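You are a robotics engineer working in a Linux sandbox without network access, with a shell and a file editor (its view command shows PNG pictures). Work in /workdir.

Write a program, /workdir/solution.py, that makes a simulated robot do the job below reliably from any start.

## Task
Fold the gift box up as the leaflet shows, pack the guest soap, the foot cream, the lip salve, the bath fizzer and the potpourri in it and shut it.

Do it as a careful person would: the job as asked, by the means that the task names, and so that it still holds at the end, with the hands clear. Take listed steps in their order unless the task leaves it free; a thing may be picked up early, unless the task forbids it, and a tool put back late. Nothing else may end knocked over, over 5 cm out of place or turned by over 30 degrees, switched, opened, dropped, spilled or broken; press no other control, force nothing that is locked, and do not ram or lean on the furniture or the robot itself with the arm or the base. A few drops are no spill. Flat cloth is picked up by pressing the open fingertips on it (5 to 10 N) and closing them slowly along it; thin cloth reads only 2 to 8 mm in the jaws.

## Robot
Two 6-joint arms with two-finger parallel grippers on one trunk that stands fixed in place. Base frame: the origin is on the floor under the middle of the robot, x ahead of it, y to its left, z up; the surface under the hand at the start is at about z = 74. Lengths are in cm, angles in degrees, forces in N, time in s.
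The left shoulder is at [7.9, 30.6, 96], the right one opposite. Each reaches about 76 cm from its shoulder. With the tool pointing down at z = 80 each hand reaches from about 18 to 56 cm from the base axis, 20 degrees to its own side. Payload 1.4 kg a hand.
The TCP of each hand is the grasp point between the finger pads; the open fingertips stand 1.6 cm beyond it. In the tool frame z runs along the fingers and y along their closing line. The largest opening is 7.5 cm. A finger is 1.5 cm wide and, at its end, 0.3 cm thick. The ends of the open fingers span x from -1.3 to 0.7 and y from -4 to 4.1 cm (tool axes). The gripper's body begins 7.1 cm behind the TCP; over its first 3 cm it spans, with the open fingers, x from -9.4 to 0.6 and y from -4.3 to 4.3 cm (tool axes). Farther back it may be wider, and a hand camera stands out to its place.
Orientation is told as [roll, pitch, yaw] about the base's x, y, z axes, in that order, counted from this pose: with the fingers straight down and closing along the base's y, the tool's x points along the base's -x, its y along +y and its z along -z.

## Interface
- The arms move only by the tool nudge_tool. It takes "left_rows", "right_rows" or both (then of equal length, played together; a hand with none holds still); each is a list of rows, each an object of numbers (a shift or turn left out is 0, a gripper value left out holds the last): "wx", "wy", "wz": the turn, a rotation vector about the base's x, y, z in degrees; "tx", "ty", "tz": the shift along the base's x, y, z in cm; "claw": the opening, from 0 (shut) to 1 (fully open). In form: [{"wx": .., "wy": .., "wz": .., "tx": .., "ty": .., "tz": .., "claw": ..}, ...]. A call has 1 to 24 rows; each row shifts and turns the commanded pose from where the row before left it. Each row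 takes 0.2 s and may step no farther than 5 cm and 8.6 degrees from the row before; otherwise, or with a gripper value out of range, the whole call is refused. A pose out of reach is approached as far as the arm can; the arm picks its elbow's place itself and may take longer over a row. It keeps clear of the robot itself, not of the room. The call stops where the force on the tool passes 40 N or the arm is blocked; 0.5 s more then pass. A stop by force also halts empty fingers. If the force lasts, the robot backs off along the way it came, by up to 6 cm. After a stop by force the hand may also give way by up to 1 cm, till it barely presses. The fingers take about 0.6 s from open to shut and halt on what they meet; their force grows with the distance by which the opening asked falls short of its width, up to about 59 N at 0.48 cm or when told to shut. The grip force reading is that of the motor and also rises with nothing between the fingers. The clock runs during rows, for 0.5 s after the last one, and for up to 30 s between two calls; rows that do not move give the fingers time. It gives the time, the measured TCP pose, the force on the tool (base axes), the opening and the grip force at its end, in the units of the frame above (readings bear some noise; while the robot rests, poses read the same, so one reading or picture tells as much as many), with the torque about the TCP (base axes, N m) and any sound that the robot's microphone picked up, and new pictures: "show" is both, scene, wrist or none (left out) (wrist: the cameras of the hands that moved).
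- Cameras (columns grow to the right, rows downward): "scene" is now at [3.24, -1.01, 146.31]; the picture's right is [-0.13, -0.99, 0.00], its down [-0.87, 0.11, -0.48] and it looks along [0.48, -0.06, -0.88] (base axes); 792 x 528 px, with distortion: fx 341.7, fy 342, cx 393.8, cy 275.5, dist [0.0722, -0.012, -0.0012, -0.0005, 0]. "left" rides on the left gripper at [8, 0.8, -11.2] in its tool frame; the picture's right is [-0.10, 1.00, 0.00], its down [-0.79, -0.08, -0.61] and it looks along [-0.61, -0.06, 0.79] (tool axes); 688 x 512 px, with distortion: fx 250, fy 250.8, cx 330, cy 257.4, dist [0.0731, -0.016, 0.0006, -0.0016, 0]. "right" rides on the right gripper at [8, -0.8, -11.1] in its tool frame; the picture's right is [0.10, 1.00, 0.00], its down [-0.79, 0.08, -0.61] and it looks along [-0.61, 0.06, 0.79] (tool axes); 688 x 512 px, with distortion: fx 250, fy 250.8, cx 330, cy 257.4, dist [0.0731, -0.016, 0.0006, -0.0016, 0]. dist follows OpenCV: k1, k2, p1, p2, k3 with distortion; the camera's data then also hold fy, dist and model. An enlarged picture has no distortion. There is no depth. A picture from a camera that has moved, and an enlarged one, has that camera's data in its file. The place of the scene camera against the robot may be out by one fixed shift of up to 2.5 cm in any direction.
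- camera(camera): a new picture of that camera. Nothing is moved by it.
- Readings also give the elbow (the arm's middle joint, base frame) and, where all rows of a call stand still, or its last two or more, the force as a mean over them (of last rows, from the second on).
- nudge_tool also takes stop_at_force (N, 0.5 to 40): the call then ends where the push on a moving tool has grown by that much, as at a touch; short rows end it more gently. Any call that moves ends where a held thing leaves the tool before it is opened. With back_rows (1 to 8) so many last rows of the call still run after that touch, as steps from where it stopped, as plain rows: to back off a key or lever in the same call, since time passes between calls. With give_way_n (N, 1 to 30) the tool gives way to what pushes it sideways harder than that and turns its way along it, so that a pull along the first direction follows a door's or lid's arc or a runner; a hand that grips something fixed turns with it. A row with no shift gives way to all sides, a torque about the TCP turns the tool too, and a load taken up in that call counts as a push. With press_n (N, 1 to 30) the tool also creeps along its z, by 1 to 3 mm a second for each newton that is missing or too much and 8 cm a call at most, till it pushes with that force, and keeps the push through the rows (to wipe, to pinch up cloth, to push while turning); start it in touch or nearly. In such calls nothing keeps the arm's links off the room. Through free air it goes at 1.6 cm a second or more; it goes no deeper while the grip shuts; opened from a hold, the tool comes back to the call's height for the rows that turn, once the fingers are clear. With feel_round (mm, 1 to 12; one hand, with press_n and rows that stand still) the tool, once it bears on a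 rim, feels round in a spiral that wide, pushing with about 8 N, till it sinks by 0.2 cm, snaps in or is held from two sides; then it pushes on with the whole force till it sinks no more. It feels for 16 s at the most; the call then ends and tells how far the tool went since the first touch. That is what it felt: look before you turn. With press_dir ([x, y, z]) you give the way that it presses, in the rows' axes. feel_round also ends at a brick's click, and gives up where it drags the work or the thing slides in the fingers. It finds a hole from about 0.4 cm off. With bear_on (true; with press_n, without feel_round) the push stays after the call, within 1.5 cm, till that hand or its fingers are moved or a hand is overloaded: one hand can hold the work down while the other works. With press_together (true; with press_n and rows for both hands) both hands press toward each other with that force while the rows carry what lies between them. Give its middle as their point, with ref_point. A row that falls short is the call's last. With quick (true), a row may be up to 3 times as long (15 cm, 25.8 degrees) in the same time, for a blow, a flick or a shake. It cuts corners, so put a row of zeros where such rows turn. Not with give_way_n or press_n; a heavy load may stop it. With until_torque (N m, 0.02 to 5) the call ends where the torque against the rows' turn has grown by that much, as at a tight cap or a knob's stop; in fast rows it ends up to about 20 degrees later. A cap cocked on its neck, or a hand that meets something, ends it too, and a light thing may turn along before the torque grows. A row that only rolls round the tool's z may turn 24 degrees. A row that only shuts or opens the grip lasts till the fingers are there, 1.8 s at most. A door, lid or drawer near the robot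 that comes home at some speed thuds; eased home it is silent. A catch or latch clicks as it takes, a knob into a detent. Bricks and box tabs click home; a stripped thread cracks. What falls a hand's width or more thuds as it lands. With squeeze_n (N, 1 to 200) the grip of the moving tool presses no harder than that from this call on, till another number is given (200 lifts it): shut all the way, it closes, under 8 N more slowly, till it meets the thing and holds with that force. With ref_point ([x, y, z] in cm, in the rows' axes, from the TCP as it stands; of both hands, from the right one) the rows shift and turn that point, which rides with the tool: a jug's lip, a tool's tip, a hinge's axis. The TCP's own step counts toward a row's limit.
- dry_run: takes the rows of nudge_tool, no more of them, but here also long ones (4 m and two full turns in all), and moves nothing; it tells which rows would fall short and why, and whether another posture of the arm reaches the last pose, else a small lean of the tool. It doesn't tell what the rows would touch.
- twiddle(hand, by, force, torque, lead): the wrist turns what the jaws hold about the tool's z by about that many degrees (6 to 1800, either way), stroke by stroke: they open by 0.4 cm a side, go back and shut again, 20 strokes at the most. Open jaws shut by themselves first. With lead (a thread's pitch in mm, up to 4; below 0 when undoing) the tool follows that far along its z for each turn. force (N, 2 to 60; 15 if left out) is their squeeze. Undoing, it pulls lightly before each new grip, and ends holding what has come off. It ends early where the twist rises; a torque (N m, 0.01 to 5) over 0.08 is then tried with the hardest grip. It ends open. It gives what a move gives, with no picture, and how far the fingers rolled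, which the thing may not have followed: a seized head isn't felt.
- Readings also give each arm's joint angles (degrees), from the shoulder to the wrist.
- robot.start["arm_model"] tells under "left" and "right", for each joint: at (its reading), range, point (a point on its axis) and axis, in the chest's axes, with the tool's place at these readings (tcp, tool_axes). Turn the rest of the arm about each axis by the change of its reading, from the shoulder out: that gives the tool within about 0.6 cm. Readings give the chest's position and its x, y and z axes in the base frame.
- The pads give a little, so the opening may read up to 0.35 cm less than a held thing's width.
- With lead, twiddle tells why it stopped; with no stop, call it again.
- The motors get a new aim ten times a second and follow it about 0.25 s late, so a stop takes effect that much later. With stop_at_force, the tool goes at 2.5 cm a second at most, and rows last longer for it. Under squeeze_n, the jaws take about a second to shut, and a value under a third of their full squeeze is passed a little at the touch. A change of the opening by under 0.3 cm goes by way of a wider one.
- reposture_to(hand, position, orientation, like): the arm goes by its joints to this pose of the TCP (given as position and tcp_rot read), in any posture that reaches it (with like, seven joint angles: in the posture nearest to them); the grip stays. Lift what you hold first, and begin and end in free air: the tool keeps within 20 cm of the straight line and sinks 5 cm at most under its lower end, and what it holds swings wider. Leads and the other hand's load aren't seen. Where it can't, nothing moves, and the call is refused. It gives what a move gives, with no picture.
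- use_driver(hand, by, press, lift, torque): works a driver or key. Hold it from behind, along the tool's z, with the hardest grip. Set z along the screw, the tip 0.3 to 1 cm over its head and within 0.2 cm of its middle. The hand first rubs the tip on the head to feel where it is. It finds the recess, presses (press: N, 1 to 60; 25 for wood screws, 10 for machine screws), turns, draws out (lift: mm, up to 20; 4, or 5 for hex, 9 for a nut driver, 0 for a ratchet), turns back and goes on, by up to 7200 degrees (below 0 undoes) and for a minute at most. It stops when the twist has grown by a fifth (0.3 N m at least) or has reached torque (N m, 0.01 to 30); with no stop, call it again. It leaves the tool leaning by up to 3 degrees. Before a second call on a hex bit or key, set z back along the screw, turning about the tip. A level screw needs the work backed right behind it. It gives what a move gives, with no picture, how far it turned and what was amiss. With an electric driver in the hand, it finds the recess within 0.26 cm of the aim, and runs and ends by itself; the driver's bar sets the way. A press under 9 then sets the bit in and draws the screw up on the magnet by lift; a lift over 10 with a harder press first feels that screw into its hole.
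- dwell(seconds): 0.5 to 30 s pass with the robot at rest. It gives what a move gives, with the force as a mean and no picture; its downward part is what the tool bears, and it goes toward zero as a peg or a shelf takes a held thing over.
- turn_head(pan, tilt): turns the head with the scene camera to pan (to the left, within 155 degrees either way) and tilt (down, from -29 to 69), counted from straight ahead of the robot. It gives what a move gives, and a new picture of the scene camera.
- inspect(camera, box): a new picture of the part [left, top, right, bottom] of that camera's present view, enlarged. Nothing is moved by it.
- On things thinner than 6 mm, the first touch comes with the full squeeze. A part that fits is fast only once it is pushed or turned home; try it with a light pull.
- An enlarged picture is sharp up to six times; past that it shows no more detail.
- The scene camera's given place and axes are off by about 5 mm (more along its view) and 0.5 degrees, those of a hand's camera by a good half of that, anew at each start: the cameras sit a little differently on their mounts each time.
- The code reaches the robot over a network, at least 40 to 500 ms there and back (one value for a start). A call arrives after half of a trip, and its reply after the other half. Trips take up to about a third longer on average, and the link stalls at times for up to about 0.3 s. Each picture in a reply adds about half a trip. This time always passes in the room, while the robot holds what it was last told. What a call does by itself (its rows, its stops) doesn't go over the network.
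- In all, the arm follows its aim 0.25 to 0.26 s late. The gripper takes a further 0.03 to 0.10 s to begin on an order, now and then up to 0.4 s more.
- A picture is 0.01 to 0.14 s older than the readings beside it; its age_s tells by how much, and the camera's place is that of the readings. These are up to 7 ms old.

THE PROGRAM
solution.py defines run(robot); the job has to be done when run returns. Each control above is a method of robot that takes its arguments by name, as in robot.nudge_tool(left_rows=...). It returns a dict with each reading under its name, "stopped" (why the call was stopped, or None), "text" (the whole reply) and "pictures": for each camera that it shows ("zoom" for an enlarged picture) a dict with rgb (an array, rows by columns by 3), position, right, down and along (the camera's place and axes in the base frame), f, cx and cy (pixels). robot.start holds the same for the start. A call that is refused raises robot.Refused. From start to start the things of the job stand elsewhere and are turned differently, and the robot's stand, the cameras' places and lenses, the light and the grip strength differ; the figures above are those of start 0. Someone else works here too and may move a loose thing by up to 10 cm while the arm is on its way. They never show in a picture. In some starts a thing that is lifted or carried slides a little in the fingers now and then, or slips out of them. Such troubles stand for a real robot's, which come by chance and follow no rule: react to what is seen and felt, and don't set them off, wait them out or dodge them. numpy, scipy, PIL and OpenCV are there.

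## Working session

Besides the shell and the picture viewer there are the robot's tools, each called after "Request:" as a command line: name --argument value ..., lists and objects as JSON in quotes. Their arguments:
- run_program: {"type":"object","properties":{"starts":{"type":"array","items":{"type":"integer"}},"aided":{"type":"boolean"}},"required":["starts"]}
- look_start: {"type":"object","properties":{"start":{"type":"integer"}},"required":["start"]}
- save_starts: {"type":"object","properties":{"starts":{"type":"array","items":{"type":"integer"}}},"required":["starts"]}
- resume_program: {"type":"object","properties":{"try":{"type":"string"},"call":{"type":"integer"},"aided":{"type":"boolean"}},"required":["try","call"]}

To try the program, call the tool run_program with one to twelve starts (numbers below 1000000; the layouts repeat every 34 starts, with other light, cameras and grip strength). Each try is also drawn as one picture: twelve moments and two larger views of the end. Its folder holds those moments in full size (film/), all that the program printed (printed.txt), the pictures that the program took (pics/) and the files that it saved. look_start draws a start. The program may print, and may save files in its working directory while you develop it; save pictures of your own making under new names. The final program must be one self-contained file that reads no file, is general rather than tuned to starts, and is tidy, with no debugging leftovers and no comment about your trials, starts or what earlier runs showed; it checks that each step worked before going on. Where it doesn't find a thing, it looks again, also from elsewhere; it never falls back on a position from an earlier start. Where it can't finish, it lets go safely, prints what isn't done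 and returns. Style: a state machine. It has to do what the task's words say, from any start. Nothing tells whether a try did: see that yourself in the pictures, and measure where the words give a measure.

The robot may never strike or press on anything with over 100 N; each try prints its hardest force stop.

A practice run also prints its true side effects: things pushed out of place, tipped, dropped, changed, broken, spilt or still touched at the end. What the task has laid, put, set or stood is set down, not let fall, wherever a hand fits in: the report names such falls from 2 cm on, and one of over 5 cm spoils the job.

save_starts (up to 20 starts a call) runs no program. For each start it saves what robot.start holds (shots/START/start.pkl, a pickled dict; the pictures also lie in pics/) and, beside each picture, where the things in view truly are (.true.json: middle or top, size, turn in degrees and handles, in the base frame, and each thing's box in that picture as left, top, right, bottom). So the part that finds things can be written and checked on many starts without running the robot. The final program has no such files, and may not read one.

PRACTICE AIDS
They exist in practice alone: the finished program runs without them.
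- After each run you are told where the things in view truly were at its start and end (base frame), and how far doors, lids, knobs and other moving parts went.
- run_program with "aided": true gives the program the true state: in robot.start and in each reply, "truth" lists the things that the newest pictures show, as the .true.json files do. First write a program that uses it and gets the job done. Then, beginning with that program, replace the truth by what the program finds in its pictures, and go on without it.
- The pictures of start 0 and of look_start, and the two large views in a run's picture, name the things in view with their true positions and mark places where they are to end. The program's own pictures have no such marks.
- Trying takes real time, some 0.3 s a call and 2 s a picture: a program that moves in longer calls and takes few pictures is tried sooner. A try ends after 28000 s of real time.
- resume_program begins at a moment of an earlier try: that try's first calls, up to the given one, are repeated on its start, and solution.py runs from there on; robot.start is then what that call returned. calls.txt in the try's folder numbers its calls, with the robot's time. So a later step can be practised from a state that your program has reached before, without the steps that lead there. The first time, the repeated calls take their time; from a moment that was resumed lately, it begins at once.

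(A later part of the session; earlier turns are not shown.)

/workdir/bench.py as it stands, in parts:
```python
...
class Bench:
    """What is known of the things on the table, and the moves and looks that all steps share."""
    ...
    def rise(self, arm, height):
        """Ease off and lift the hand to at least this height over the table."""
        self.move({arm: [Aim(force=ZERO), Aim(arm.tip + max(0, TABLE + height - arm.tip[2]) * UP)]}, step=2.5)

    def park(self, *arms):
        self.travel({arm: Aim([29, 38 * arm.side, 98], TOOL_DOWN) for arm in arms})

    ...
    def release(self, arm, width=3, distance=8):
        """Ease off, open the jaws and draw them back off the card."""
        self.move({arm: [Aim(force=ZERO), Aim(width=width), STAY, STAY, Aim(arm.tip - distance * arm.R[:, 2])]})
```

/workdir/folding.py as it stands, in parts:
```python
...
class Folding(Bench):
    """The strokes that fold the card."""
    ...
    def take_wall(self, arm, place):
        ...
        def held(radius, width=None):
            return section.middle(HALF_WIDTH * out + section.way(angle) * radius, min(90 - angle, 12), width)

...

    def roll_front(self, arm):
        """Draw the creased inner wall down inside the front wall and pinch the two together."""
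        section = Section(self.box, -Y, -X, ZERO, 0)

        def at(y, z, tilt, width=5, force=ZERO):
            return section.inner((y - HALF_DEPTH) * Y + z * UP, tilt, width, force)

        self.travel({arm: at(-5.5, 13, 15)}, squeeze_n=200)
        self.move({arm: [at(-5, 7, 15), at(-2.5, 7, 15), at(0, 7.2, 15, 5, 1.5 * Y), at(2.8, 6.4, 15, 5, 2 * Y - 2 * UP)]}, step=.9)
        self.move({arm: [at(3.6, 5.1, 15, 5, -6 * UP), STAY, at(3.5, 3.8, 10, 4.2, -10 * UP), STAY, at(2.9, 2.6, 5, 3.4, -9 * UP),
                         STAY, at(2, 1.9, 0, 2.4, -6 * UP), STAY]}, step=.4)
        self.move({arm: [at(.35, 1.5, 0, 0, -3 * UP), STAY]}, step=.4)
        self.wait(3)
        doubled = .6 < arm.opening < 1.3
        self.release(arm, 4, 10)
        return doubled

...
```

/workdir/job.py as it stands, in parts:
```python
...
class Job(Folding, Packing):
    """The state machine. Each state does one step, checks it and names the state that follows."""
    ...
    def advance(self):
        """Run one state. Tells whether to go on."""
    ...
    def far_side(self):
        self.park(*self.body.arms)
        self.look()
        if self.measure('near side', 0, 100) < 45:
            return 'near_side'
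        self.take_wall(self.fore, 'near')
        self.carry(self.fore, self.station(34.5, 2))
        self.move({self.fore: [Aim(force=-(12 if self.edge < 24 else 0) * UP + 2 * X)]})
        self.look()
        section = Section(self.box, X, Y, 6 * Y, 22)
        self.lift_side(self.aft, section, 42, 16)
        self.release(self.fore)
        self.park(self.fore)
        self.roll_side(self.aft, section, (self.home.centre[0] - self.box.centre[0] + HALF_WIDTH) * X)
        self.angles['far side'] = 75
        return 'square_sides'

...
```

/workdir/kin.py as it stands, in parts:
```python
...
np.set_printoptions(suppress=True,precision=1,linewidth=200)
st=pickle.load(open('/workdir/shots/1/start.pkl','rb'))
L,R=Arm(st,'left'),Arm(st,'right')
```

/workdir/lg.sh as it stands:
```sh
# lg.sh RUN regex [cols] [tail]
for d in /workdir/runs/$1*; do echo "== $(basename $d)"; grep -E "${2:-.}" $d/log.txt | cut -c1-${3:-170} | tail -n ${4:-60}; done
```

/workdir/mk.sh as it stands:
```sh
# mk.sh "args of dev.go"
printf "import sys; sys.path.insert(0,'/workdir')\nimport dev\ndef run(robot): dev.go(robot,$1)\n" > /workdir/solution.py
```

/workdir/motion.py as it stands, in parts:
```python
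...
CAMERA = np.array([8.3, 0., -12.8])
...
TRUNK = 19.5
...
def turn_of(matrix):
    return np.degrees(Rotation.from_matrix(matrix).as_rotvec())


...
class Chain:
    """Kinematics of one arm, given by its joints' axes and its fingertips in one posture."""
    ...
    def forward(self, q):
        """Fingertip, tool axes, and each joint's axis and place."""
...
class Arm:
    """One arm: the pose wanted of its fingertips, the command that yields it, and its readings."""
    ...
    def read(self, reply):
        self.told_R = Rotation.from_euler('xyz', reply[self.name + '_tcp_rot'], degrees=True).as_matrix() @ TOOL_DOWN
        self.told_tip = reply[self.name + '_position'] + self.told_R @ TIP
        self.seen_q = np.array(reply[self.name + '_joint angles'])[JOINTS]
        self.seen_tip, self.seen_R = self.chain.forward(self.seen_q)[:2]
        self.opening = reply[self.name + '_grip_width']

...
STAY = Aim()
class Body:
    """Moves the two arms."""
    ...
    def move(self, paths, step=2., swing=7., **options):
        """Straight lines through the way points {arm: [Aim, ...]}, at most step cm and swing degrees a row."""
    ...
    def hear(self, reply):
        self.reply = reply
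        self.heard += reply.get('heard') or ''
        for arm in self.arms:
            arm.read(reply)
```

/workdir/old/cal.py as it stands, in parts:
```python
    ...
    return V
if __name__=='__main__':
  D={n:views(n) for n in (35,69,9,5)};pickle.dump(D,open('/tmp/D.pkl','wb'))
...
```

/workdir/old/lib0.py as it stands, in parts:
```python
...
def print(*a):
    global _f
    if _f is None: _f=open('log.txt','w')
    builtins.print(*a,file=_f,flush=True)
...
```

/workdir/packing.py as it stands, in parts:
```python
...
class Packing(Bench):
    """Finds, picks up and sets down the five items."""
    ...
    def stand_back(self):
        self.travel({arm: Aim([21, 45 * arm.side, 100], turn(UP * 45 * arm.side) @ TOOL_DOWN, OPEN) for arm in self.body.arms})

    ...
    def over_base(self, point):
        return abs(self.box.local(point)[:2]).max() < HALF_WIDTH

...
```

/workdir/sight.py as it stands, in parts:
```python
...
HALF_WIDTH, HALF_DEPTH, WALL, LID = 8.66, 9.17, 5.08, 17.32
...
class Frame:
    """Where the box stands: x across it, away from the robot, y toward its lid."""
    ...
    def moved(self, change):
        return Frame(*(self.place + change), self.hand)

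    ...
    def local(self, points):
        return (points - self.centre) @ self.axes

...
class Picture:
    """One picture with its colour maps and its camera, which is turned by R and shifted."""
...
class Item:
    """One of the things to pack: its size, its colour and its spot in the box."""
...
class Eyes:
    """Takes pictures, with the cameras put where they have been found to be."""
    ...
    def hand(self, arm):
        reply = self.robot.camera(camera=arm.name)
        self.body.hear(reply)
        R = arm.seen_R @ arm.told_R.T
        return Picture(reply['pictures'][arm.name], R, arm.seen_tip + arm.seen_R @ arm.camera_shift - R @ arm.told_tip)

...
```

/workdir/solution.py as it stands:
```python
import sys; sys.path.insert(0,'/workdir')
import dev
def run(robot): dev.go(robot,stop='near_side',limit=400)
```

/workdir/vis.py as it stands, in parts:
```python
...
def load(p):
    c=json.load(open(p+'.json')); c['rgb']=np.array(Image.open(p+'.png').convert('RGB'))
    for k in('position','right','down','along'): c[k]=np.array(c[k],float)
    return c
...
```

Request:
run_program --starts '[0,7]' --aided true

```text
start 0: the program ran to its end; ended at 19 s after 13 calls; force stops 0; side effects: none; picture: runs/049_start0/film.png
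truly, at the start (base frame, cm): gift box middle [42.8, -14.4, 74.1], turned -22.0 degrees; guest soap middle [36.8, -38.8, 75.0], turned -4.0 degrees; gift box inside top [42.8, -14.3, 74.3], turned -22.0 degrees; foot cream middle [54.9, -48.8, 75.0], turned -142.0 degrees; lip salve middle [57.5, -39.0, 74.8], turned -171.0 degrees; bath fizzer middle [49.0, 37.0, 75.0], turned 44.0 degrees; potpourri middle [28.2, 11.4, 75.0], turned 17.0 degrees; gift box inner wall middle [36.2, -30.6, 74.1], turned to 0.0 degrees (shut 90.0, open 0.0); gift box wall top middle [37.3, -28.0, 74.1], turned to -0.0 degrees (shut 90.0, open 0.0); gift box front wall middle [38.4, -25.3, 74.1], turned to -0.0 degrees (shut 90.0, open 0.0); gift box left front ear middle [28.0, -21.1, 74.1], turned to -0.0 degrees (shut 90.0, open 0.0); gift box right front ear middle [48.7, -29.5, 74.1], turned to -0.0 degrees (shut 90.0, open 0.0); gift box left side middle [32.4, -10.2, 74.1], turned to 0.0 degrees (shut 90.0, open 0.0); gift box right side middle [53.2, -18.6, 74.1], turned to 0.0 degrees (shut 90.0, open 0.0); gift box left lid wing middle [42.0, 11.0, 74.1], turned to 0.0 degrees (shut 90.0, open 0.0); gift box back wall middle [47.1, -3.5, 74.1], turned to -0.0 degrees (shut 90.0, open 0.0)
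truly, at the end (base frame, cm): gift box middle [42.8, -14.4, 74.1], turned -22.0 degrees; guest soap middle [36.8, -38.8, 75.0], turned -4.0 degrees; gift box inside top [42.8, -14.3, 74.3], turned -22.0 degrees; foot cream middle [54.9, -48.8, 75.0], turned -142.0 degrees; lip salve middle [57.5, -39.0, 74.8], turned -171.0 degrees; bath fizzer middle [49.0, 37.0, 75.0], turned 44.0 degrees; potpourri middle [28.2, 11.4, 75.0], turned 17.0 degrees; gift box inner wall middle [36.2, -30.6, 74.1], turned to 0.0 degrees (shut 90.0, open 0.0); gift box wall top middle [37.3, -28.0, 74.1], turned to -0.0 degrees (shut 90.0, open 0.0); gift box front wall middle [38.4, -25.3, 74.1], turned to -0.0 degrees (shut 90.0, open 0.0); gift box left front ear middle [28.0, -21.1, 74.1], turned to -0.0 degrees (shut 90.0, open 0.0); gift box right front ear middle [48.7, -29.5, 74.1], turned to -0.0 degrees (shut 90.0, open 0.0); gift box left side middle [32.4, -10.2, 74.1], turned to 0.0 degrees (shut 90.0, open 0.0); gift box left lid wing middle [42.0, 11.0, 74.1], turned to 0.0 degrees (shut 90.0, open 0.0); gift box right side middle [53.2, -18.6, 74.1], turned to 0.0 degrees (shut 90.0, open 0.0); gift box lid flap middle [55.4, 16.8, 74.1], turned to 0.0 degrees (shut 90.0, open 0.0)
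truly, parts that move: gift box inner wall turns from 90 (shut) to 0 (open) degrees: 0 at the start, 0 to 0 on the way, 0 at the end; gift box wall top turns from 90 (shut) to 0 (open) degrees: -0 at the start, -0 to -0 on the way, -0 at the end; gift box front wall turns from 90 (shut) to 0 (open) degrees: -0 at the start, -0 to -0 on the way, -0 at the end; gift box left front ear turns from 90 (shut) to 0 (open) degrees: -0 at the start, -0 to -0 on the way, -0 at the end; gift box right front ear turns from 90 (shut) to 0 (open) degrees: -0 at the start, -0 to -0 on the way, -0 at the end; gift box left side turns from 90 (shut) to 0 (open) degrees: 0 at the start, 0 to 0 on the way, 0 at the end; gift box right side turns from 90 (shut) to 0 (open) degrees: 0 at the start, 0 to 0 on the way, 0 at the end; gift box left lid wing turns from 90 (shut) to 0 (open) degrees: 0 at the start, 0 to 0 on the way, 0 at the end

start 7: the program ran to its end; ended at 21 s after 13 calls; force stops 0; side effects: none; picture: runs/049_start7/film.png
truly, at the start (base frame, cm): gift box middle [36.7, 12.2, 74.1], turned -160.0 degrees; guest soap middle [29.0, -30.3, 75.0], turned 86.0 degrees; gift box inside top [36.8, 12.0, 74.3], turned -160.0 degrees; foot cream middle [38.2, -39.5, 75.0], turned 28.0 degrees; lip salve middle [60.8, -30.4, 74.8], turned 6.0 degrees; bath fizzer middle [37.7, 38.4, 75.0], turned 51.0 degrees; potpourri middle [51.9, 36.1, 75.0], turned -179.0 degrees; gift box right side middle [26.2, 8.3, 74.1], turned to 0.0 degrees (shut 90.0, open 0.0); gift box right front ear middle [22.2, 19.4, 74.1], turned to -0.0 degrees (shut 90.0, open 0.0); gift box front wall middle [32.7, 23.2, 74.1], turned to -0.0 degrees (shut 90.0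, open 0.0); gift box wall top middle [31.8, 25.9, 74.1], turned to -0.0 degrees (shut 90.0, open 0.0); gift box right back ear middle [30.2, -2.6, 74.1], turned to 0.0 degrees (shut 90.0, open 0.0); gift box back wall middle [40.7, 1.1, 74.1], turned to -0.0 degrees (shut 90.0, open 0.0); gift box inner wall middle [30.8, 28.6, 74.1], turned to 0.0 degrees (shut 90.0, open 0.0); gift box left side middle [47.3, 16.0, 74.1], turned to 0.0 degrees (shut 90.0, open 0.0); gift box left front ear middle [43.3, 27.0, 74.1], turned to -0.0 degrees (shut 90.0, open 0.0)
truly, at the end (base frame, cm): gift box middle [36.7, 12.2, 74.1], turned -160.0 degrees; guest soap middle [29.0, -30.3, 75.0], turned 86.0 degrees; gift box inside top [36.8, 12.0, 74.3], turned -160.0 degrees; foot cream middle [38.2, -39.5, 75.0], turned 28.0 degrees; lip salve middle [60.8, -30.4, 74.8], turned 6.0 degrees; bath fizzer middle [37.7, 38.4, 75.0], turned 51.0 degrees; potpourri middle [51.9, 36.1, 75.0], turned -179.0 degrees; gift box inner wall middle [30.8, 28.6, 74.1], turned to 0.0 degrees (shut 90.0, open 0.0); gift box wall top middle [31.8, 25.9, 74.1], turned to -0.0 degrees (shut 90.0, open 0.0); gift box front wall middle [32.7, 23.2, 74.1], turned to -0.0 degrees (shut 90.0, open 0.0); gift box left front ear middle [43.3, 27.0, 74.1], turned to -0.0 degrees (shut 90.0, open 0.0); gift box right front ear middle [22.2, 19.4, 74.1], turned to -0.0 degrees (shut 90.0, open 0.0); gift box right lid wing middle [35.1, -13.2, 74.1], turned to 0.0 degrees (shut 90.0, open 0.0); gift box lid flap middle [48.2, -19.5, 74.1], turned to 0.0 degrees (shut 90.0, open 0.0); gift box left side middle [47.3, 16.0, 74.1], turned to 0.0 degrees (shut 90.0, open 0.0); gift box right side middle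 [26.2, 8.3, 74.1], turned to 0.0 degrees (shut 90.0, open 0.0)
truly, parts that move: gift box right side turns from 90 (shut) to 0 (open) degrees: 0 at the start, 0 to 0 on the way, 0 at the end; gift box right front ear turns from 90 (shut) to 0 (open) degrees: -0 at the start, -0 to -0 on the way, -0 at the end; gift box front wall turns from 90 (shut) to 0 (open) degrees: -0 at the start, -0 to -0 on the way, -0 at the end; gift box wall top turns from 90 (shut) to 0 (open) degrees: -0 at the start, -0 to -0 on the way, -0 at the end; gift box right back ear turns from 90 (shut) to 0 (open) degrees: 0 at the start, 0 to 0 on the way, 0 at the end; gift box back wall turns from 90 (shut) to 0 (open) degrees: -0 at the start, -0 to -0 on the way, -0 at the end; gift box inner wall turns from 90 (shut) to 0 (open) degrees: 0 at the start, 0 to 0 on the way, 0 at the end; gift box left side turns from 90 (shut) to 0 (open) degrees: 0 at the start, 0 to 0 on the way, 0 at the end
```

```bash
cd /workdir; sh lg.sh 049 . 200 70
```

```text
== 049_start0
=== survey call 0 t 0
[1] stand_back:49 l[20.9 44.7 26.1] e[-0.1 -0.3 0.1] F[2 1 1] w7.51 r[20.8 -45. 26.] e[-0.2 0. -0.] F[-1 1 -3] w7.51 box[42.8 -14.4 -22.]
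[4] FIND ourri scene [27.8 10.7] err [-0.4 -0.7] 1
[4] FIND izzer scene [48.2 36.3] err [-0.8 -0.7]
[4] FIND salve scene [57.4 -39.5] err [-0.1 -0.5]
[4] FIND soap scene [36.8 -39.5] err [-0. -0.7] 0
[4] FIND cream scene [55. -49.5] err [0.1 -0.7] 1
=== calibrate call 4 t 5 edge 22.5
[5] LOOK [42.3 -15.1 -21.4] err [-0.5 -0.7 0.6] share 0.92
getattr(self, self.state)() ~~~~~~~~~~~~~~~~~~~~~~~~~^^ File "/workdir/job.py", line 87, in calibrate self.eyes.find_fingertips(arm) ~~~~~~~~~~~~~~~~~~~~~~~~~^^^^^ File "/workdir/dev.py", line 73, in 
[8] release:98 r[-9.2 -35.8 31.1] e[-0.3 -0.1 0.1] r[-5 -10 -1] MISS[-45 -11 94 86 90 0] F[-1 0 -4] w7.51
[9] rise:58 r[-9.2 -35.8 31.1] e[-0.3 -0.1 0.1] r[-5 -10 -1] MISS[-45 -11 94 86 90 0] F[0 0 -2] w7.51
[10] release:98 l[-13.9 23.4 22.9] e[0.1 -0.2 -0.1] F[-10 2 -5] w7.51
=== END calibrate call 13 t 19 Ns=0 Fs=0 Nfe=-0 Ffe=-0 Nbe=0 Fbe=0 fw=-0 top=-0 in=0 bw=-0 lid=0 Nw=0 Fw=0 flap=0
== 049_start7
=== survey call 0 t 0
[1] stand_back:49 l[20.9 44.9 26.1] e[-0.1 -0.1 0.1] F[3 1 2] w7.50 r[21. -44.8 26.] e[-0. 0.2 0.] F[3 -3 2] w7.50 box[36.7 12.2 20.]
[4] FIND ourri scene [52. 36.4] err [0.1 0.3] 0
[4] FIND izzer scene [37.9 38.7] err [0.2 0.3]
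[4] FIND salve scene [60.8 -29.9] err [0. 0.5]
[4] FIND soap scene [29.2 -29.9] err [0.2 0.4] 0
[4] FIND cream scene [38.4 -39.] err [0.2 0.5] 0
=== calibrate call 4 t 6 edge 20.0
[5] LOOK [36.8 12.3 20.] err [0.1 0.1 -0.] share 0.87
getattr(self, self.state)() ~~~~~~~~~~~~~~~~~~~~~~~~~^^ File "/workdir/job.py", line 87, in calibrate self.eyes.find_fingertips(arm) ~~~~~~~~~~~~~~~~~~~~~~~~~^^^^^ File "/workdir/dev.py", line 73, in 
[8] release:98 r[-34.3 48.5 31.] e[0.1 -0. 0.] r[-10 5 0] MISS[-45 -11 94 86 90 0] F[0 0 -2] w7.50
[9] rise:58 r[-34.3 48.5 31.] e[0.1 -0. 0.] r[-10 5 0] MISS[-45 -11 94 86 90 0] F[0 0 -2] w7.50
[10] release:98 l[0.9 0.7 23.1] e[-0.1 -0. 0.1] F[-6 -6 -4] w7.50
=== END calibrate call 13 t 20 Ns=0 Fs=0 Nfe=-0 Ffe=-0 Nbe=0 Fbe=0 fw=-0 top=-0 in=0 bw=-0 Nw=0 flap=0
```

```bash
cd /workdir; grep getattr runs/049_start0/log.txt | cut -c400-; python3 -c "
import pickle
s=pickle.load(open('shots/1/start.pkl','rb'));print(s['arm_model']['left']['range'],s['arm_model']['right']['range'])"
```

```text
ir/sight.py", line 285, in hand self.body.hear(reply) ~~~~~~~~~~~~~~^^^^^^^ File "/workdir/motion.py", line 266, in hear arm.read(reply) ~~~~~~~~^^^^^^^ File "/workdir/motion.py", line 136, in read self.told_R = Rotation.from_euler('xyz', reply[self.name + '_tcp_rot'], degrees=True).as_matrix() @ TOOL_DOWN ~~~~~^^^^^^^^^^^^^^^^^^^^^^^^ KeyError: 'left_tcp_rot'
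[[-148.0, 173.0], [-88.0, 118.0], [0.0, 0.0], [2.0, 175.0], [-88.0, 88.0], [2.0, 178.0], [-118.0, 118.0]] [[-148.0, 173.0], [-88.0, 118.0], [0.0, 0.0], [2.0, 175.0], [-88.0, 88.0], [2.0, 178.0], [-118.0, 118.0]]
```

```bash
cd /workdir; python3 - <<'E'
s=open('sight.py').read()
s=s.replace('''        reply = self.robot.camera(camera=arm.name)
        self.body.hear(reply)
        R = arm.seen_R @ arm.told_R.T
        return Picture(reply['pictures'][arm.name], R, arm.seen_tip + arm.seen_R @ arm.camera_shift - R @ arm.told_tip)''','''        self.body.move({arm: [STAY]}, show='wrist')
        R = arm.seen_R @ arm.told_R.T
        shift = arm.seen_tip + arm.seen_R @ arm.camera_shift - R @ arm.told_tip
        return Picture(self.body.reply['pictures'][arm.name], R, shift)''')
open('sight.py','w').write(s)
E
cat > mock.py <<'E'
# offline kinematic smoke test: python3 mock.py starts...   (no vision, no physics)
import sys,pickle,json,glob,time
from job import *
import job as J
np.set_printoptions(suppress=True,precision=1,linewidth=250)
EDGE={0:23,1:20,2:23.5,3:27.5,4:27.75,5:19.75,6:32.5,7:20,8:22.75,9:23.5,10:26,11:23,12:28,13:28,14:28,15:33,16:23,17:23,18:22,19:31}
class Robot:
    class Refused(Exception): pass
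    start=pickle.load(open('/workdir/shots/1/start.pkl','rb'))
def caller():
    f=sys._getframe(2)
    while f.f_code.co_filename.endswith(('motion.py','mock.py')): f=f.f_back
    return f
class M: rows=0;notes={}
def send(s,rows,o):
    M.rows+=max(map(len,rows.values()))+4
    for a in rows:
        a.seen_q=a.q;a.seen_tip,a.seen_R=a.chain.forward(a.q)[:2];f=caller();n=f.f_code.co_name
        a.opening=float(a.width) if a.width>0 else f.f_locals['grip'].width if 'grip' in f.f_locals else (f.f_locals['low']+f.f_locals['high'])/2 if n=='grip' else .85 if n=='roll_front' else .2
    s.heard='click, click'
row=Arm.row;inv=Chain.inverse
def inverse(s,tip,R,q):
    r=inv(s,tip,R,q)
    if sys._getframe(1).f_code.co_name=='move':
        at,T=s.forward(r[0])[:2];k=caller().f_code.co_name+':'+str(caller().f_lineno);e=np.linalg.norm(turn_of(T@R.T))
        if e>3 and not k.startswith(('rise','release')): M.notes[k+' deg']=max(M.notes.get(k+' deg',0),round(e))
    return r
def row2(s,q,w,F):
    at,T=s.chain.forward(q)[:2];c=at+T@CAMERA;b=at-12*T[:,2];k=caller().f_code.co_name+':'+str(caller().f_lineno)
    if c[0]<18.5 and c[2]<91 or b[0]<22.5 and b[2]<93: M.notes[k+' TRUNK']=(round(c[0]),round(b[0]))
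    return row(s,q,w,F)
Body.send=send;Chain.inverse=inverse;Arm.row=row2
def wait(s,t): M.rows+=5*t
Body.wait=wait
class Pic:
    def __getattr__(s,k): return lambda *a,**kw:1.
Bench.look=lambda s,*a:setattr(s,'picture',Pic());Bench.measure=lambda s,h,*a:s.angles[h]
Packing.seek=lambda s,i:None;Packing.spot_in=lambda s,*a:True;Item.find=lambda s,*a:False;Eyes.hand=lambda s,a:None
roll=Folding.roll_side
def roll2(s,arm,sec,hinge): roll(s,arm,sec,hinge);s.box=s.box.moved([(hinge-HALF_WIDTH*sec.out)[0],0,0])
Folding.roll_side=roll2
plan=Packing.plan
def plan2(s,arm,item,*a):
    t=time.time();r=plan(s,arm,item,*a)
    M.plans.append(f'{item.name[-5:]}{np.round(item.centre[:2]).astype(int)}'+(f'a{r[0].across}l{r[0].lean}h{r[1]%360:.0f}>{s.box.local(r[2])[:2] if s.over_base(r[2]) else np.round(r[2][:2]).astype(int)}h{r[3]%360:.0f}' if r else 'NONE')+(f' cpu{time.time()-t:.0f}' if time.time()-t>2 else ''));return r
Packing.plan=plan2
def trial(n,verbose=True):
    T={}
    for f in glob.glob(f'/workdir/shots/{n}/pics/*.true.json'):
        d=json.load(open(f))
        for t in (d if isinstance(d,list) else d.get('things',d)): T[t['name']]=t
    j=Job(Robot());b=T['gift box'];j.box=Frame(*b['centre'][:2],(b['yaw']+90)%180-90,1 if abs(b['yaw'])<90 else -1);j.edge=EDGE[n]
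    j.aft,j.fore=j.body.arms[::j.box.hand]
    for i in j.items: i.centre=np.r_[T[i.name]['centre'][:2],74];i.yaw=T[i.name]['yaw']
    j.state='clear';M.rows=0;M.notes={};M.plans=[];j.stand_back()
    while j.advance(): pass
    print(n,j.state,f't={M.rows/5:.0f}',M.notes)
    if verbose: print('    ',' '.join(' '.join(M.plans).split()).replace('[ ','['))
if __name__=='__main__':
    for n in sys.argv[2:] or range(20): trial(int(n),sys.argv[1]=='v')
E
python3 mock.py v
```

```text
0 done t=162 {'release:98 TRUNK': (22, 22)}
     ourri[28 11]a270l0h287>[30 48]h30 izzer[49 37]a0l0h14>[50 48]h30
1 done t=155 {'release:98 TRUNK': (22, 22)}
     soap[28 -29]a0l0h35>[30 -36]h345 cream[46 -27]a0l0h309>[50 -36]h330
2 done t=159 {'release:98 TRUNK': (22, 22)}
     ourri[55 34]a0l0h298>[50 48]h30 izzer[38 39]a0l0h12>[38 48]h30
3 done t=161 {'release:98 TRUNK': (22, 22)}
     ourri[53 29]a270l0h0>[49 48]h30 izzer[41 26]a0l0h356>[38 48]h15
4 done t=162 {'release:98 TRUNK': (22, 22)}
     ourri[37 20]a270l0h357>[37 48]h30 izzer[34 13]a0l0h333>[46 48]h30
5 done t=177 {'release:98 TRUNK': (22, 22)}
     ourri[45 44]a90l0h4>[45 48]h30 izzer[54 31]a0l10h1>[54 48]h30 salve[50 -26]a0l0h2>[42 -36]h330
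6 done t=180 {'roll_side:74 deg': 6, 'release:98 TRUNK': (22, 22)}
     ourri[41 42]a0l0h59>[40 48]h30 izzer[56 44]a0l10h10>[54 48]h30 cream[37 -19]a180l0h97>[50 -36]h330
7 done t=158 {'release:98 TRUNK': (22, 22)}
     soap[29 -30]a270l0h356>[30 -48]h330 cream[38 -40]a0l0h28>[40 -48]h345
8 done t=160 {'release:98 TRUNK': (22, 22)}
     ourri[38 30]a180l0h35>[38 48]h30 izzer[54 27]a0l0h359>[50 48]h30
9 done t=178 {'release:98 TRUNK': (22, 22)}
     ourri[57 29]a90l10h348>[54 48]h30 izzer[33 36]a0l0h17>[33 48]h30 cream[29 -30]a0l0h272>[30 -44]h330
10 done t=162 {'release:98 TRUNK': (22, 22)}
     ourri[43 23]a180l0h300>[43 48]h30 izzer[36 33]a0l0h2>[31 48]h30
11 done t=161 {'release:98 TRUNK': (22, 22)}
     ourri[59 38]a0l20h348>[58 48]h30 izzer[47 15]a0l0h347>[46 48]h30
12 done t=157 {'release:98 TRUNK': (22, 22)}
     salve[33 -24]a0l0h358>[33 -36]h345 soap[34 -16]a180l0h314>[42 -39]h345
13 done t=161 {'release:98 TRUNK': (22, 22)}
     ourri[40 24]a90l0h5>[40 48]h30 izzer[48 32]a0l0h4>[50 48]h30
14 done t=137 {'release:98 TRUNK': (22, 22)}
     izzer[46 41]a0l0h15>[46 48]h30
15 done t=182 {'roll_side:74 deg': 7, 'release:98 TRUNK': (22, 22)}
     ourri[52 41]a270l0h337>[50 48]h30 izzer[44 41]a0l0h18>[40 48]h15 soap[40 -30]a0l0h19>[52 -36]h330
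16 done t=115 {'release:98 TRUNK': (22, 22)}
     
17 done t=137 {'release:98 TRUNK': (22, 22)}
     ourri[49 38]a0l0h25>[51 48]h60
18 done t=156 {'release:98 TRUNK': (22, 22)}
     ourri[27 33]a90l0h88>[44 48]h30 cream[33 -30]a180l0h303>[42 -46]h345
19 done t=163 {'roll_side:74 deg': 4, 'release:98 TRUNK': (22, 22)}
     ourri[54 27]a180l0h315>[50 51]h60 izzer[44 44]a0l0h26>[39 48]h30
```

```bash
cd /workdir; sed -i 's/min(90 - angle, 12), width/5, width/' folding.py; python3 - <<'E'
s=open('/workdir/job.py').read()
s=s.replace("""        self.release(self.fore)
        self.park(self.fore)""","""        self.release(self.fore, 3, 4)
        self.rise(self.fore, 12)
        self.park(self.fore)""")
open('/workdir/job.py','w').write(s)
E
python3 mock.py q 0 6; sh mk.sh "limit=500"
```

```text
0 done t=164 {}
6 done t=181 {'roll_side:74 deg': 6}
```

Request:
run_program --starts '[0,7,6,4]' --aided true

```text
start 0: the program ran to its end; ended at 257 s after 147 calls; force stops 0; side effects: none; picture: runs/050_start0/film.png
truly, at the start (base frame, cm): gift box middle [42.8, -14.4, 74.1], turned -22.0 degrees; guest soap middle [36.8, -38.8, 75.0], turned -4.0 degrees; gift box inside top [42.8, -14.3, 74.3], turned -22.0 degrees; foot cream middle [54.9, -48.8, 75.0], turned -142.0 degrees; lip salve middle [57.5, -39.0, 74.8], turned -171.0 degrees; bath fizzer middle [49.0, 37.0, 75.0], turned 44.0 degrees; potpourri middle [28.2, 11.4, 75.0], turned 17.0 degrees; gift box inner wall middle [36.2, -30.6, 74.1], turned to 0.0 degrees (shut 90.0, open 0.0); gift box wall top middle [37.3, -28.0, 74.1], turned to -0.0 degrees (shut 90.0, open 0.0); gift box front wall middle [38.4, -25.3, 74.1], turned to -0.0 degrees (shut 90.0, open 0.0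); gift box left front ear middle [28.0, -21.1, 74.1], turned to -0.0 degrees (shut 90.0, open 0.0); gift box right front ear middle [48.7, -29.5, 74.1], turned to -0.0 degrees (shut 90.0, open 0.0); gift box left side middle [32.4, -10.2, 74.1], turned to 0.0 degrees (shut 90.0, open 0.0); gift box right side middle [53.2, -18.6, 74.1], turned to 0.0 degrees (shut 90.0, open 0.0); gift box left lid wing middle [42.0, 11.0, 74.1], turned to 0.0 degrees (shut 90.0, open 0.0); gift box back wall middle [47.1, -3.5, 74.1], turned to -0.0 degrees (shut 90.0, open 0.0)
truly, at the end (base frame, cm): gift box middle [38.0, 0.3, 74.1], turned -16.0 degrees; guest soap middle [36.8, -38.8, 75.0], turned -4.0 degrees; gift box inside top [38.1, 0.5, 74.3], turned -16.0 degrees; foot cream middle [54.9, -48.8, 75.0], turned -142.0 degrees; lip salve middle [57.5, -39.0, 74.8], turned -171.0 degrees; bath fizzer middle [48.5, 48.3, 75.0], turned 59.0 degrees; potpourri middle [30.9, 48.6, 75.0], turned 119.0 degrees; gift box back wall middle [41.3, 11.6, 74.1], turned to 0.0 degrees (shut 90.0, open 0.0); gift box left back ear middle [30.5, 14.6, 74.2], turned to 0.1 degrees (shut 90.0, open 0.0); gift box right back ear middle [52.0, 8.5, 74.2], turned to 0.1 degrees (shut 90.0, open 0.0); gift box left side middle [27.3, 3.4, 74.2], turned to 0.1 degrees (shut 90.0, open 0.0); gift box right side middle [48.8, -2.7, 74.2], turned to 0.1 degrees (shut 90.0, open 0.0); gift box lid middle [44.3, 22.4, 74.1], turned to -0.0 degrees (shut 90.0, open 0.0); gift box left lid wing middle [34.6, 25.5, 74.2], turned to 0.1 degrees (shut 90.0, open 0.0); gift box front wall middle [34.8, -11.0, 74.2], turned to 0.0 degrees (shut 90.0, open 0.0); gift box right lid wing middle [54.2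, 19.9, 74.2], turned to 0.1 degrees (shut 90.0, open 0.0)
truly, parts that move: gift box inner wall turns from 90 (shut) to 0 (open) degrees: 0 at the start, 0 to 0 on the way, -0 at the end; gift box wall top turns from 90 (shut) to 0 (open) degrees: -0 at the start, -0 to -0 on the way, 0 at the end; gift box front wall turns from 90 (shut) to 0 (open) degrees: -0 at the start, -0 to -0 on the way, 0 at the end; gift box left front ear turns from 90 (shut) to 0 (open) degrees: -0 at the start, -0 to -0 on the way, -0 at the end; gift box right front ear turns from 90 (shut) to 0 (open) degrees: -0 at the start, -0 to -0 on the way, -0 at the end; gift box left side turns from 90 (shut) to 0 (open) degrees: 0 at the start, 0 to 0.1 on the way, 0.1 at the end; gift box right side turns from 90 (shut) to 0 (open) degrees: 0 at the start, 0 to 0.1 on the way, 0.1 at the end; gift box left lid wing turns from 90 (shut) to 0 (open) degrees: 0 at the start, 0 to 0.1 on the way, 0.1 at the end

start 7: the program ran to its end; ended at 258 s after 146 calls; force stops 0; side effects: none; picture: runs/050_start7/film.png
truly, at the start (base frame, cm): gift box middle [36.7, 12.2, 74.1], turned -160.0 degrees; guest soap middle [29.0, -30.3, 75.0], turned 86.0 degrees; gift box inside top [36.8, 12.0, 74.3], turned -160.0 degrees; foot cream middle [38.2, -39.5, 75.0], turned 28.0 degrees; lip salve middle [60.8, -30.4, 74.8], turned 6.0 degrees; bath fizzer middle [37.7, 38.4, 75.0], turned 51.0 degrees; potpourri middle [51.9, 36.1, 75.0], turned -179.0 degrees; gift box right side middle [26.2, 8.3, 74.1], turned to 0.0 degrees (shut 90.0, open 0.0); gift box right front ear middle [22.2, 19.4, 74.1], turned to -0.0 degrees (shut 90.0, open 0.0); gift box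 front wall middle [32.7, 23.2, 74.1], turned to -0.0 degrees (shut 90.0, open 0.0); gift box wall top middle [31.8, 25.9, 74.1], turned to -0.0 degrees (shut 90.0, open 0.0); gift box right back ear middle [30.2, -2.6, 74.1], turned to 0.0 degrees (shut 90.0, open 0.0); gift box back wall middle [40.7, 1.1, 74.1], turned to -0.0 degrees (shut 90.0, open 0.0); gift box inner wall middle [30.8, 28.6, 74.1], turned to 0.0 degrees (shut 90.0, open 0.0); gift box left side middle [47.3, 16.0, 74.1], turned to 0.0 degrees (shut 90.0, open 0.0); gift box left front ear middle [43.3, 27.0, 74.1], turned to -0.0 degrees (shut 90.0, open 0.0)
truly, at the end (base frame, cm): gift box middle [35.3, 0.3, 74.2], turned -168.0 degrees; gift box inside top [35.3, 0.1, 74.3], turned -168.0 degrees; lip salve middle [60.8, -30.4, 74.8], turned 6.0 degrees; bath fizzer middle [37.7, 38.4, 75.0], turned 51.0 degrees; potpourri middle [51.9, 36.1, 75.0], turned -179.0 degrees; gift box back wall middle [37.7, -11.2, 74.1], turned to 0.0 degrees (shut 90.0, open 0.0); gift box right back ear middle [26.7, -13.4, 74.2], turned to 0.1 degrees (shut 90.0, open 0.0); gift box left back ear middle [48.6, -8.8, 74.2], turned to 0.1 degrees (shut 90.0, open 0.0); gift box right side middle [24.3, -2.0, 74.2], turned to 0.1 degrees (shut 90.0, open 0.0); gift box left side middle [46.2, 2.6, 74.2], turned to 0.2 degrees (shut 90.0, open 0.0); gift box lid middle [40.0, -22.1, 74.1], turned to -0.0 degrees (shut 90.0, open 0.0); gift box right lid wing middle [30.1, -24.6, 74.2], turned to 0.2 degrees (shut 90.0, open 0.0); gift box left lid wing middle [50.1, -20.3, 74.2], turned to 0.1 degrees (shut 90.0, open 0.0); gift box front wall middle [32.8, 11.8, 74.2], turned to -0.0 degrees (shut 90.0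, open 0.0); gift box right front ear middle [21.9, 9.5, 74.2], turned to -0.0 degrees (shut 90.0, open 0.0); gift box wall top middle [32.2, 14.6, 74.1], turned to 0.0 degrees (shut 90.0, open 0.0)
truly, parts that move: gift box right side turns from 90 (shut) to 0 (open) degrees: 0 at the start, 0 to 0.1 on the way, 0.1 at the end; gift box right front ear turns from 90 (shut) to 0 (open) degrees: -0 at the start, -0 to -0 on the way, -0 at the end; gift box front wall turns from 90 (shut) to 0 (open) degrees: -0 at the start, -0 to -0 on the way, -0 at the end; gift box wall top turns from 90 (shut) to 0 (open) degrees: -0 at the start, -0 to -0 on the way, 0 at the end; gift box right back ear turns from 90 (shut) to 0 (open) degrees: 0 at the start, 0 to 0.1 on the way, 0.1 at the end; gift box back wall turns from 90 (shut) to 0 (open) degrees: -0 at the start, -0 to -0 on the way, 0 at the end; gift box inner wall turns from 90 (shut) to 0 (open) degrees: 0 at the start, 0 to 0 on the way, -0 at the end; gift box left side turns from 90 (shut) to 0 (open) degrees: 0 at the start, 0 to 0.2 on the way, 0.2 at the end

start 6: the program ran to its end; ended at 273 s after 160 calls; force stops 0; side effects: none; picture: runs/050_start6/film.png
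truly, at the start (base frame, cm): gift box middle [50.7, -0.3, 74.1], turned 16.0 degrees; guest soap middle [69.4, -25.2, 75.0], turned -111.0 degrees; gift box inside top [50.7, -0.2, 74.3], turned 16.0 degrees; foot cream middle [36.6, -19.4, 75.0], turned -83.0 degrees; lip salve middle [43.1, -41.4, 74.8], turned 164.0 degrees; bath fizzer middle [55.8, 43.6, 75.0], turned -50.0 degrees; potpourri middle [40.7, 42.0, 75.0], turned 59.0 degrees; gift box left front ear middle [43.3, -14.8, 74.1], turned to -0.0 degrees (shut 90.0, open 0.0); gift box left side middle [39.9, -3.5, 74.1], turned to 0.0 degrees (shut 90.0, open 0.0); gift box front wall middle [54.0, -11.6, 74.1], turned to -0.0 degrees (shut 90.0, open 0.0); gift box wall top middle [54.8, -14.4, 74.1], turned to -0.0 degrees (shut 90.0, open 0.0); gift box inner wall middle [55.6, -17.1, 74.1], turned to 0.0 degrees (shut 90.0, open 0.0); gift box lid flap middle [41.2, 32.0, 74.1], turned to 0.0 degrees (shut 90.0, open 0.0); gift box left back ear middle [36.7, 7.7, 74.1], turned to 0.0 degrees (shut 90.0, open 0.0); gift box right front ear middle [64.8, -8.4, 74.1], turned to -0.0 degrees (shut 90.0, open 0.0); gift box back wall middle [47.4, 10.9, 74.1], turned to -0.0 degrees (shut 90.0, open 0.0)
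truly, at the end (base frame, cm): gift box middle [45.7, 0.5, 74.1], turned 11.0 degrees; guest soap middle [69.4, -25.2, 75.0], turned -111.0 degrees; gift box inside top [45.7, 0.7, 74.3], turned 11.0 degrees; foot cream middle [37.4, -35.8, 75.0], turned -149.0 degrees; lip salve middle [43.1, -41.4, 74.8], turned 164.0 degrees; bath fizzer middle [53.5, 48.5, 75.0], turned -34.0 degrees; potpourri middle [40.3, 48.5, 75.0], turned 28.0 degrees; gift box back wall middle [43.5, 12.0, 74.2], turned to 0.0 degrees (shut 90.0, open 0.0); gift box left back ear middle [32.5, 9.9, 74.2], turned to 0.1 degrees (shut 90.0, open 0.0); gift box left side middle [34.7, -1.6, 74.2], turned to 0.1 degrees (shut 90.0, open 0.0); gift box right back ear middle [54.6, 14.0, 74.2], turned to 0.2 degrees (shut 90.0, open 0.0); gift box lid middle [41.5, 23.0, 74.2], turned to -0.0 degrees (shut 90.0, open 0.0); gift box right side middle [56.7, 2.6, 74.2], turned to 0.2 degrees (shut 90.0, open 0.0); gift box left lid wing middle [31.4, 21.5, 74.2], turned to 0.0 degrees (shut 90.0, open 0.0); gift box right lid wing middle [51.4, 25.2, 74.2], turned to 0.0 degrees (shut 90.0, open 0.0); gift box front wall middle [47.9, -11.0, 74.2], turned to 0.0 degrees (shut 90.0, open 0.0)
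truly, parts that move: gift box left front ear turns from 90 (shut) to 0 (open) degrees: -0 at the start, -0 to -0 on the way, -0 at the end; gift box left side turns from 90 (shut) to 0 (open) degrees: 0 at the start, 0 to 0.1 on the way, 0.1 at the end; gift box front wall turns from 90 (shut) to 0 (open) degrees: -0 at the start, -0 to -0 on the way, 0 at the end; gift box wall top turns from 90 (shut) to 0 (open) degrees: -0 at the start, -0 to -0 on the way, -0 at the end; gift box inner wall turns from 90 (shut) to 0 (open) degrees: 0 at the start, 0 to 0 on the way, -0 at the end; gift box lid flap turns from 90 (shut) to 0 (open) degrees: 0 at the start, 0 to 0 on the way, -0 at the end; gift box left back ear turns from 90 (shut) to 0 (open) degrees: 0 at the start, 0 to 0.1 on the way, 0.1 at the end; gift box right front ear turns from 90 (shut) to 0 (open) degrees: -0 at the start, -0 to -0 on the way, -0 at the end

start 4: the program ran to its end; ended at 282 s after 146 calls; force stops 0; side effects: none; picture: runs/050_start4/film.png
truly, at the start (base frame, cm): gift box middle [50.1, -7.8, 74.1], turned -24.0 degrees; guest soap middle [41.4, -42.3, 75.0], turned -79.0 degrees; gift box inside top [50.2, -7.6, 74.3], turned -24.0 degrees; foot cream middle [51.8, -36.8, 75.0], turned 77.0 degrees; lip salve middle [43.4, -34.9, 74.8], turned 161.0 degrees; bath fizzer middle [33.9, 13.2, 75.0], turned 168.0 degrees; potpourri middle [37.2, 20.2, 75.0], turned 87.0 degrees; gift box inner wall middle [42.9, -23.7, 74.1], turned to 0.0 degrees (shut 90.0, open 0.0); gift box wall top middle [44.1, -21.1, 74.1], turned to -0.0 degrees (shut 90.0, open 0.0); gift box left front ear middle [35.0, -13.8, 74.1], turned to -0.0 degrees (shut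 90.0, open 0.0); gift box front wall middle [45.3, -18.5, 74.1], turned to -0.0 degrees (shut 90.0, open 0.0); gift box left side middle [39.9, -3.1, 74.1], turned to 0.0 degrees (shut 90.0, open 0.0); gift box left back ear middle [44.8, 7.5, 74.1], turned to 0.0 degrees (shut 90.0, open 0.0); gift box right front ear middle [55.4, -23.1, 74.1], turned to -0.0 degrees (shut 90.0, open 0.0); gift box left lid wing middle [50.5, 17.6, 74.1], turned to 0.0 degrees (shut 90.0, open 0.0); gift box back wall middle [55.0, 2.9, 74.1], turned to -0.0 degrees (shut 90.0, open 0.0)
truly, at the end (base frame, cm): gift box middle [37.9, 0.1, 74.1], turned -15.0 degrees; guest soap middle [41.4, -42.3, 75.0], turned -79.0 degrees; gift box inside top [37.9, 0.3, 74.3], turned -15.0 degrees; foot cream middle [51.8, -36.8, 75.0], turned 77.0 degrees; lip salve middle [43.4, -34.9, 74.8], turned 161.0 degrees; bath fizzer middle [46.2, 48.3, 75.0], turned -132.0 degrees; potpourri middle [37.5, 48.4, 75.0], turned 119.0 degrees; gift box back wall middle [40.9, 11.4, 74.1], turned to -0.0 degrees (shut 90.0, open 0.0); gift box left back ear middle [30.1, 14.3, 74.2], turned to 0.1 degrees (shut 90.0, open 0.0); gift box left side middle [27.1, 3.0, 74.2], turned to 0.1 degrees (shut 90.0, open 0.0); gift box right back ear middle [51.7, 8.5, 74.2], turned to 0.1 degrees (shut 90.0, open 0.0); gift box right side middle [48.7, -2.8, 74.2], turned to 0.3 degrees (shut 90.0, open 0.0); gift box lid middle [43.8, 22.2, 74.1], turned to 0.0 degrees (shut 90.0, open 0.0); gift box left lid wing middle [34.1, 25.2, 74.2], turned to 0.0 degrees (shut 90.0, open 0.0); gift box front wall middle [34.8, -11.2, 74.1], turned to -0.0 degrees (shut 90.0, open 0.0); gift box right lid wing middle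 [53.8, 19.9, 74.2], turned to 0.1 degrees (shut 90.0, open 0.0)
truly, parts that move: gift box inner wall turns from 90 (shut) to 0 (open) degrees: 0 at the start, 0 to 0 on the way, 0 at the end; gift box wall top turns from 90 (shut) to 0 (open) degrees: -0 at the start, -0 to -0 on the way, 0 at the end; gift box left front ear turns from 90 (shut) to 0 (open) degrees: -0 at the start, -0 to -0 on the way, -0 at the end; gift box front wall turns from 90 (shut) to 0 (open) degrees: -0 at the start, -0 to -0 on the way, -0 at the end; gift box left side turns from 90 (shut) to 0 (open) degrees: 0 at the start, 0 to 0.1 on the way, 0.1 at the end; gift box left back ear turns from 90 (shut) to 0 (open) degrees: 0 at the start, 0 to 0.1 on the way, 0.1 at the end; gift box right front ear turns from 90 (shut) to 0 (open) degrees: -0 at the start, -0 to -0 on the way, -0 at the end; gift box left lid wing turns from 90 (shut) to 0 (open) degrees: 0 at the start, 0 to 0 on the way, 0 at the end
```

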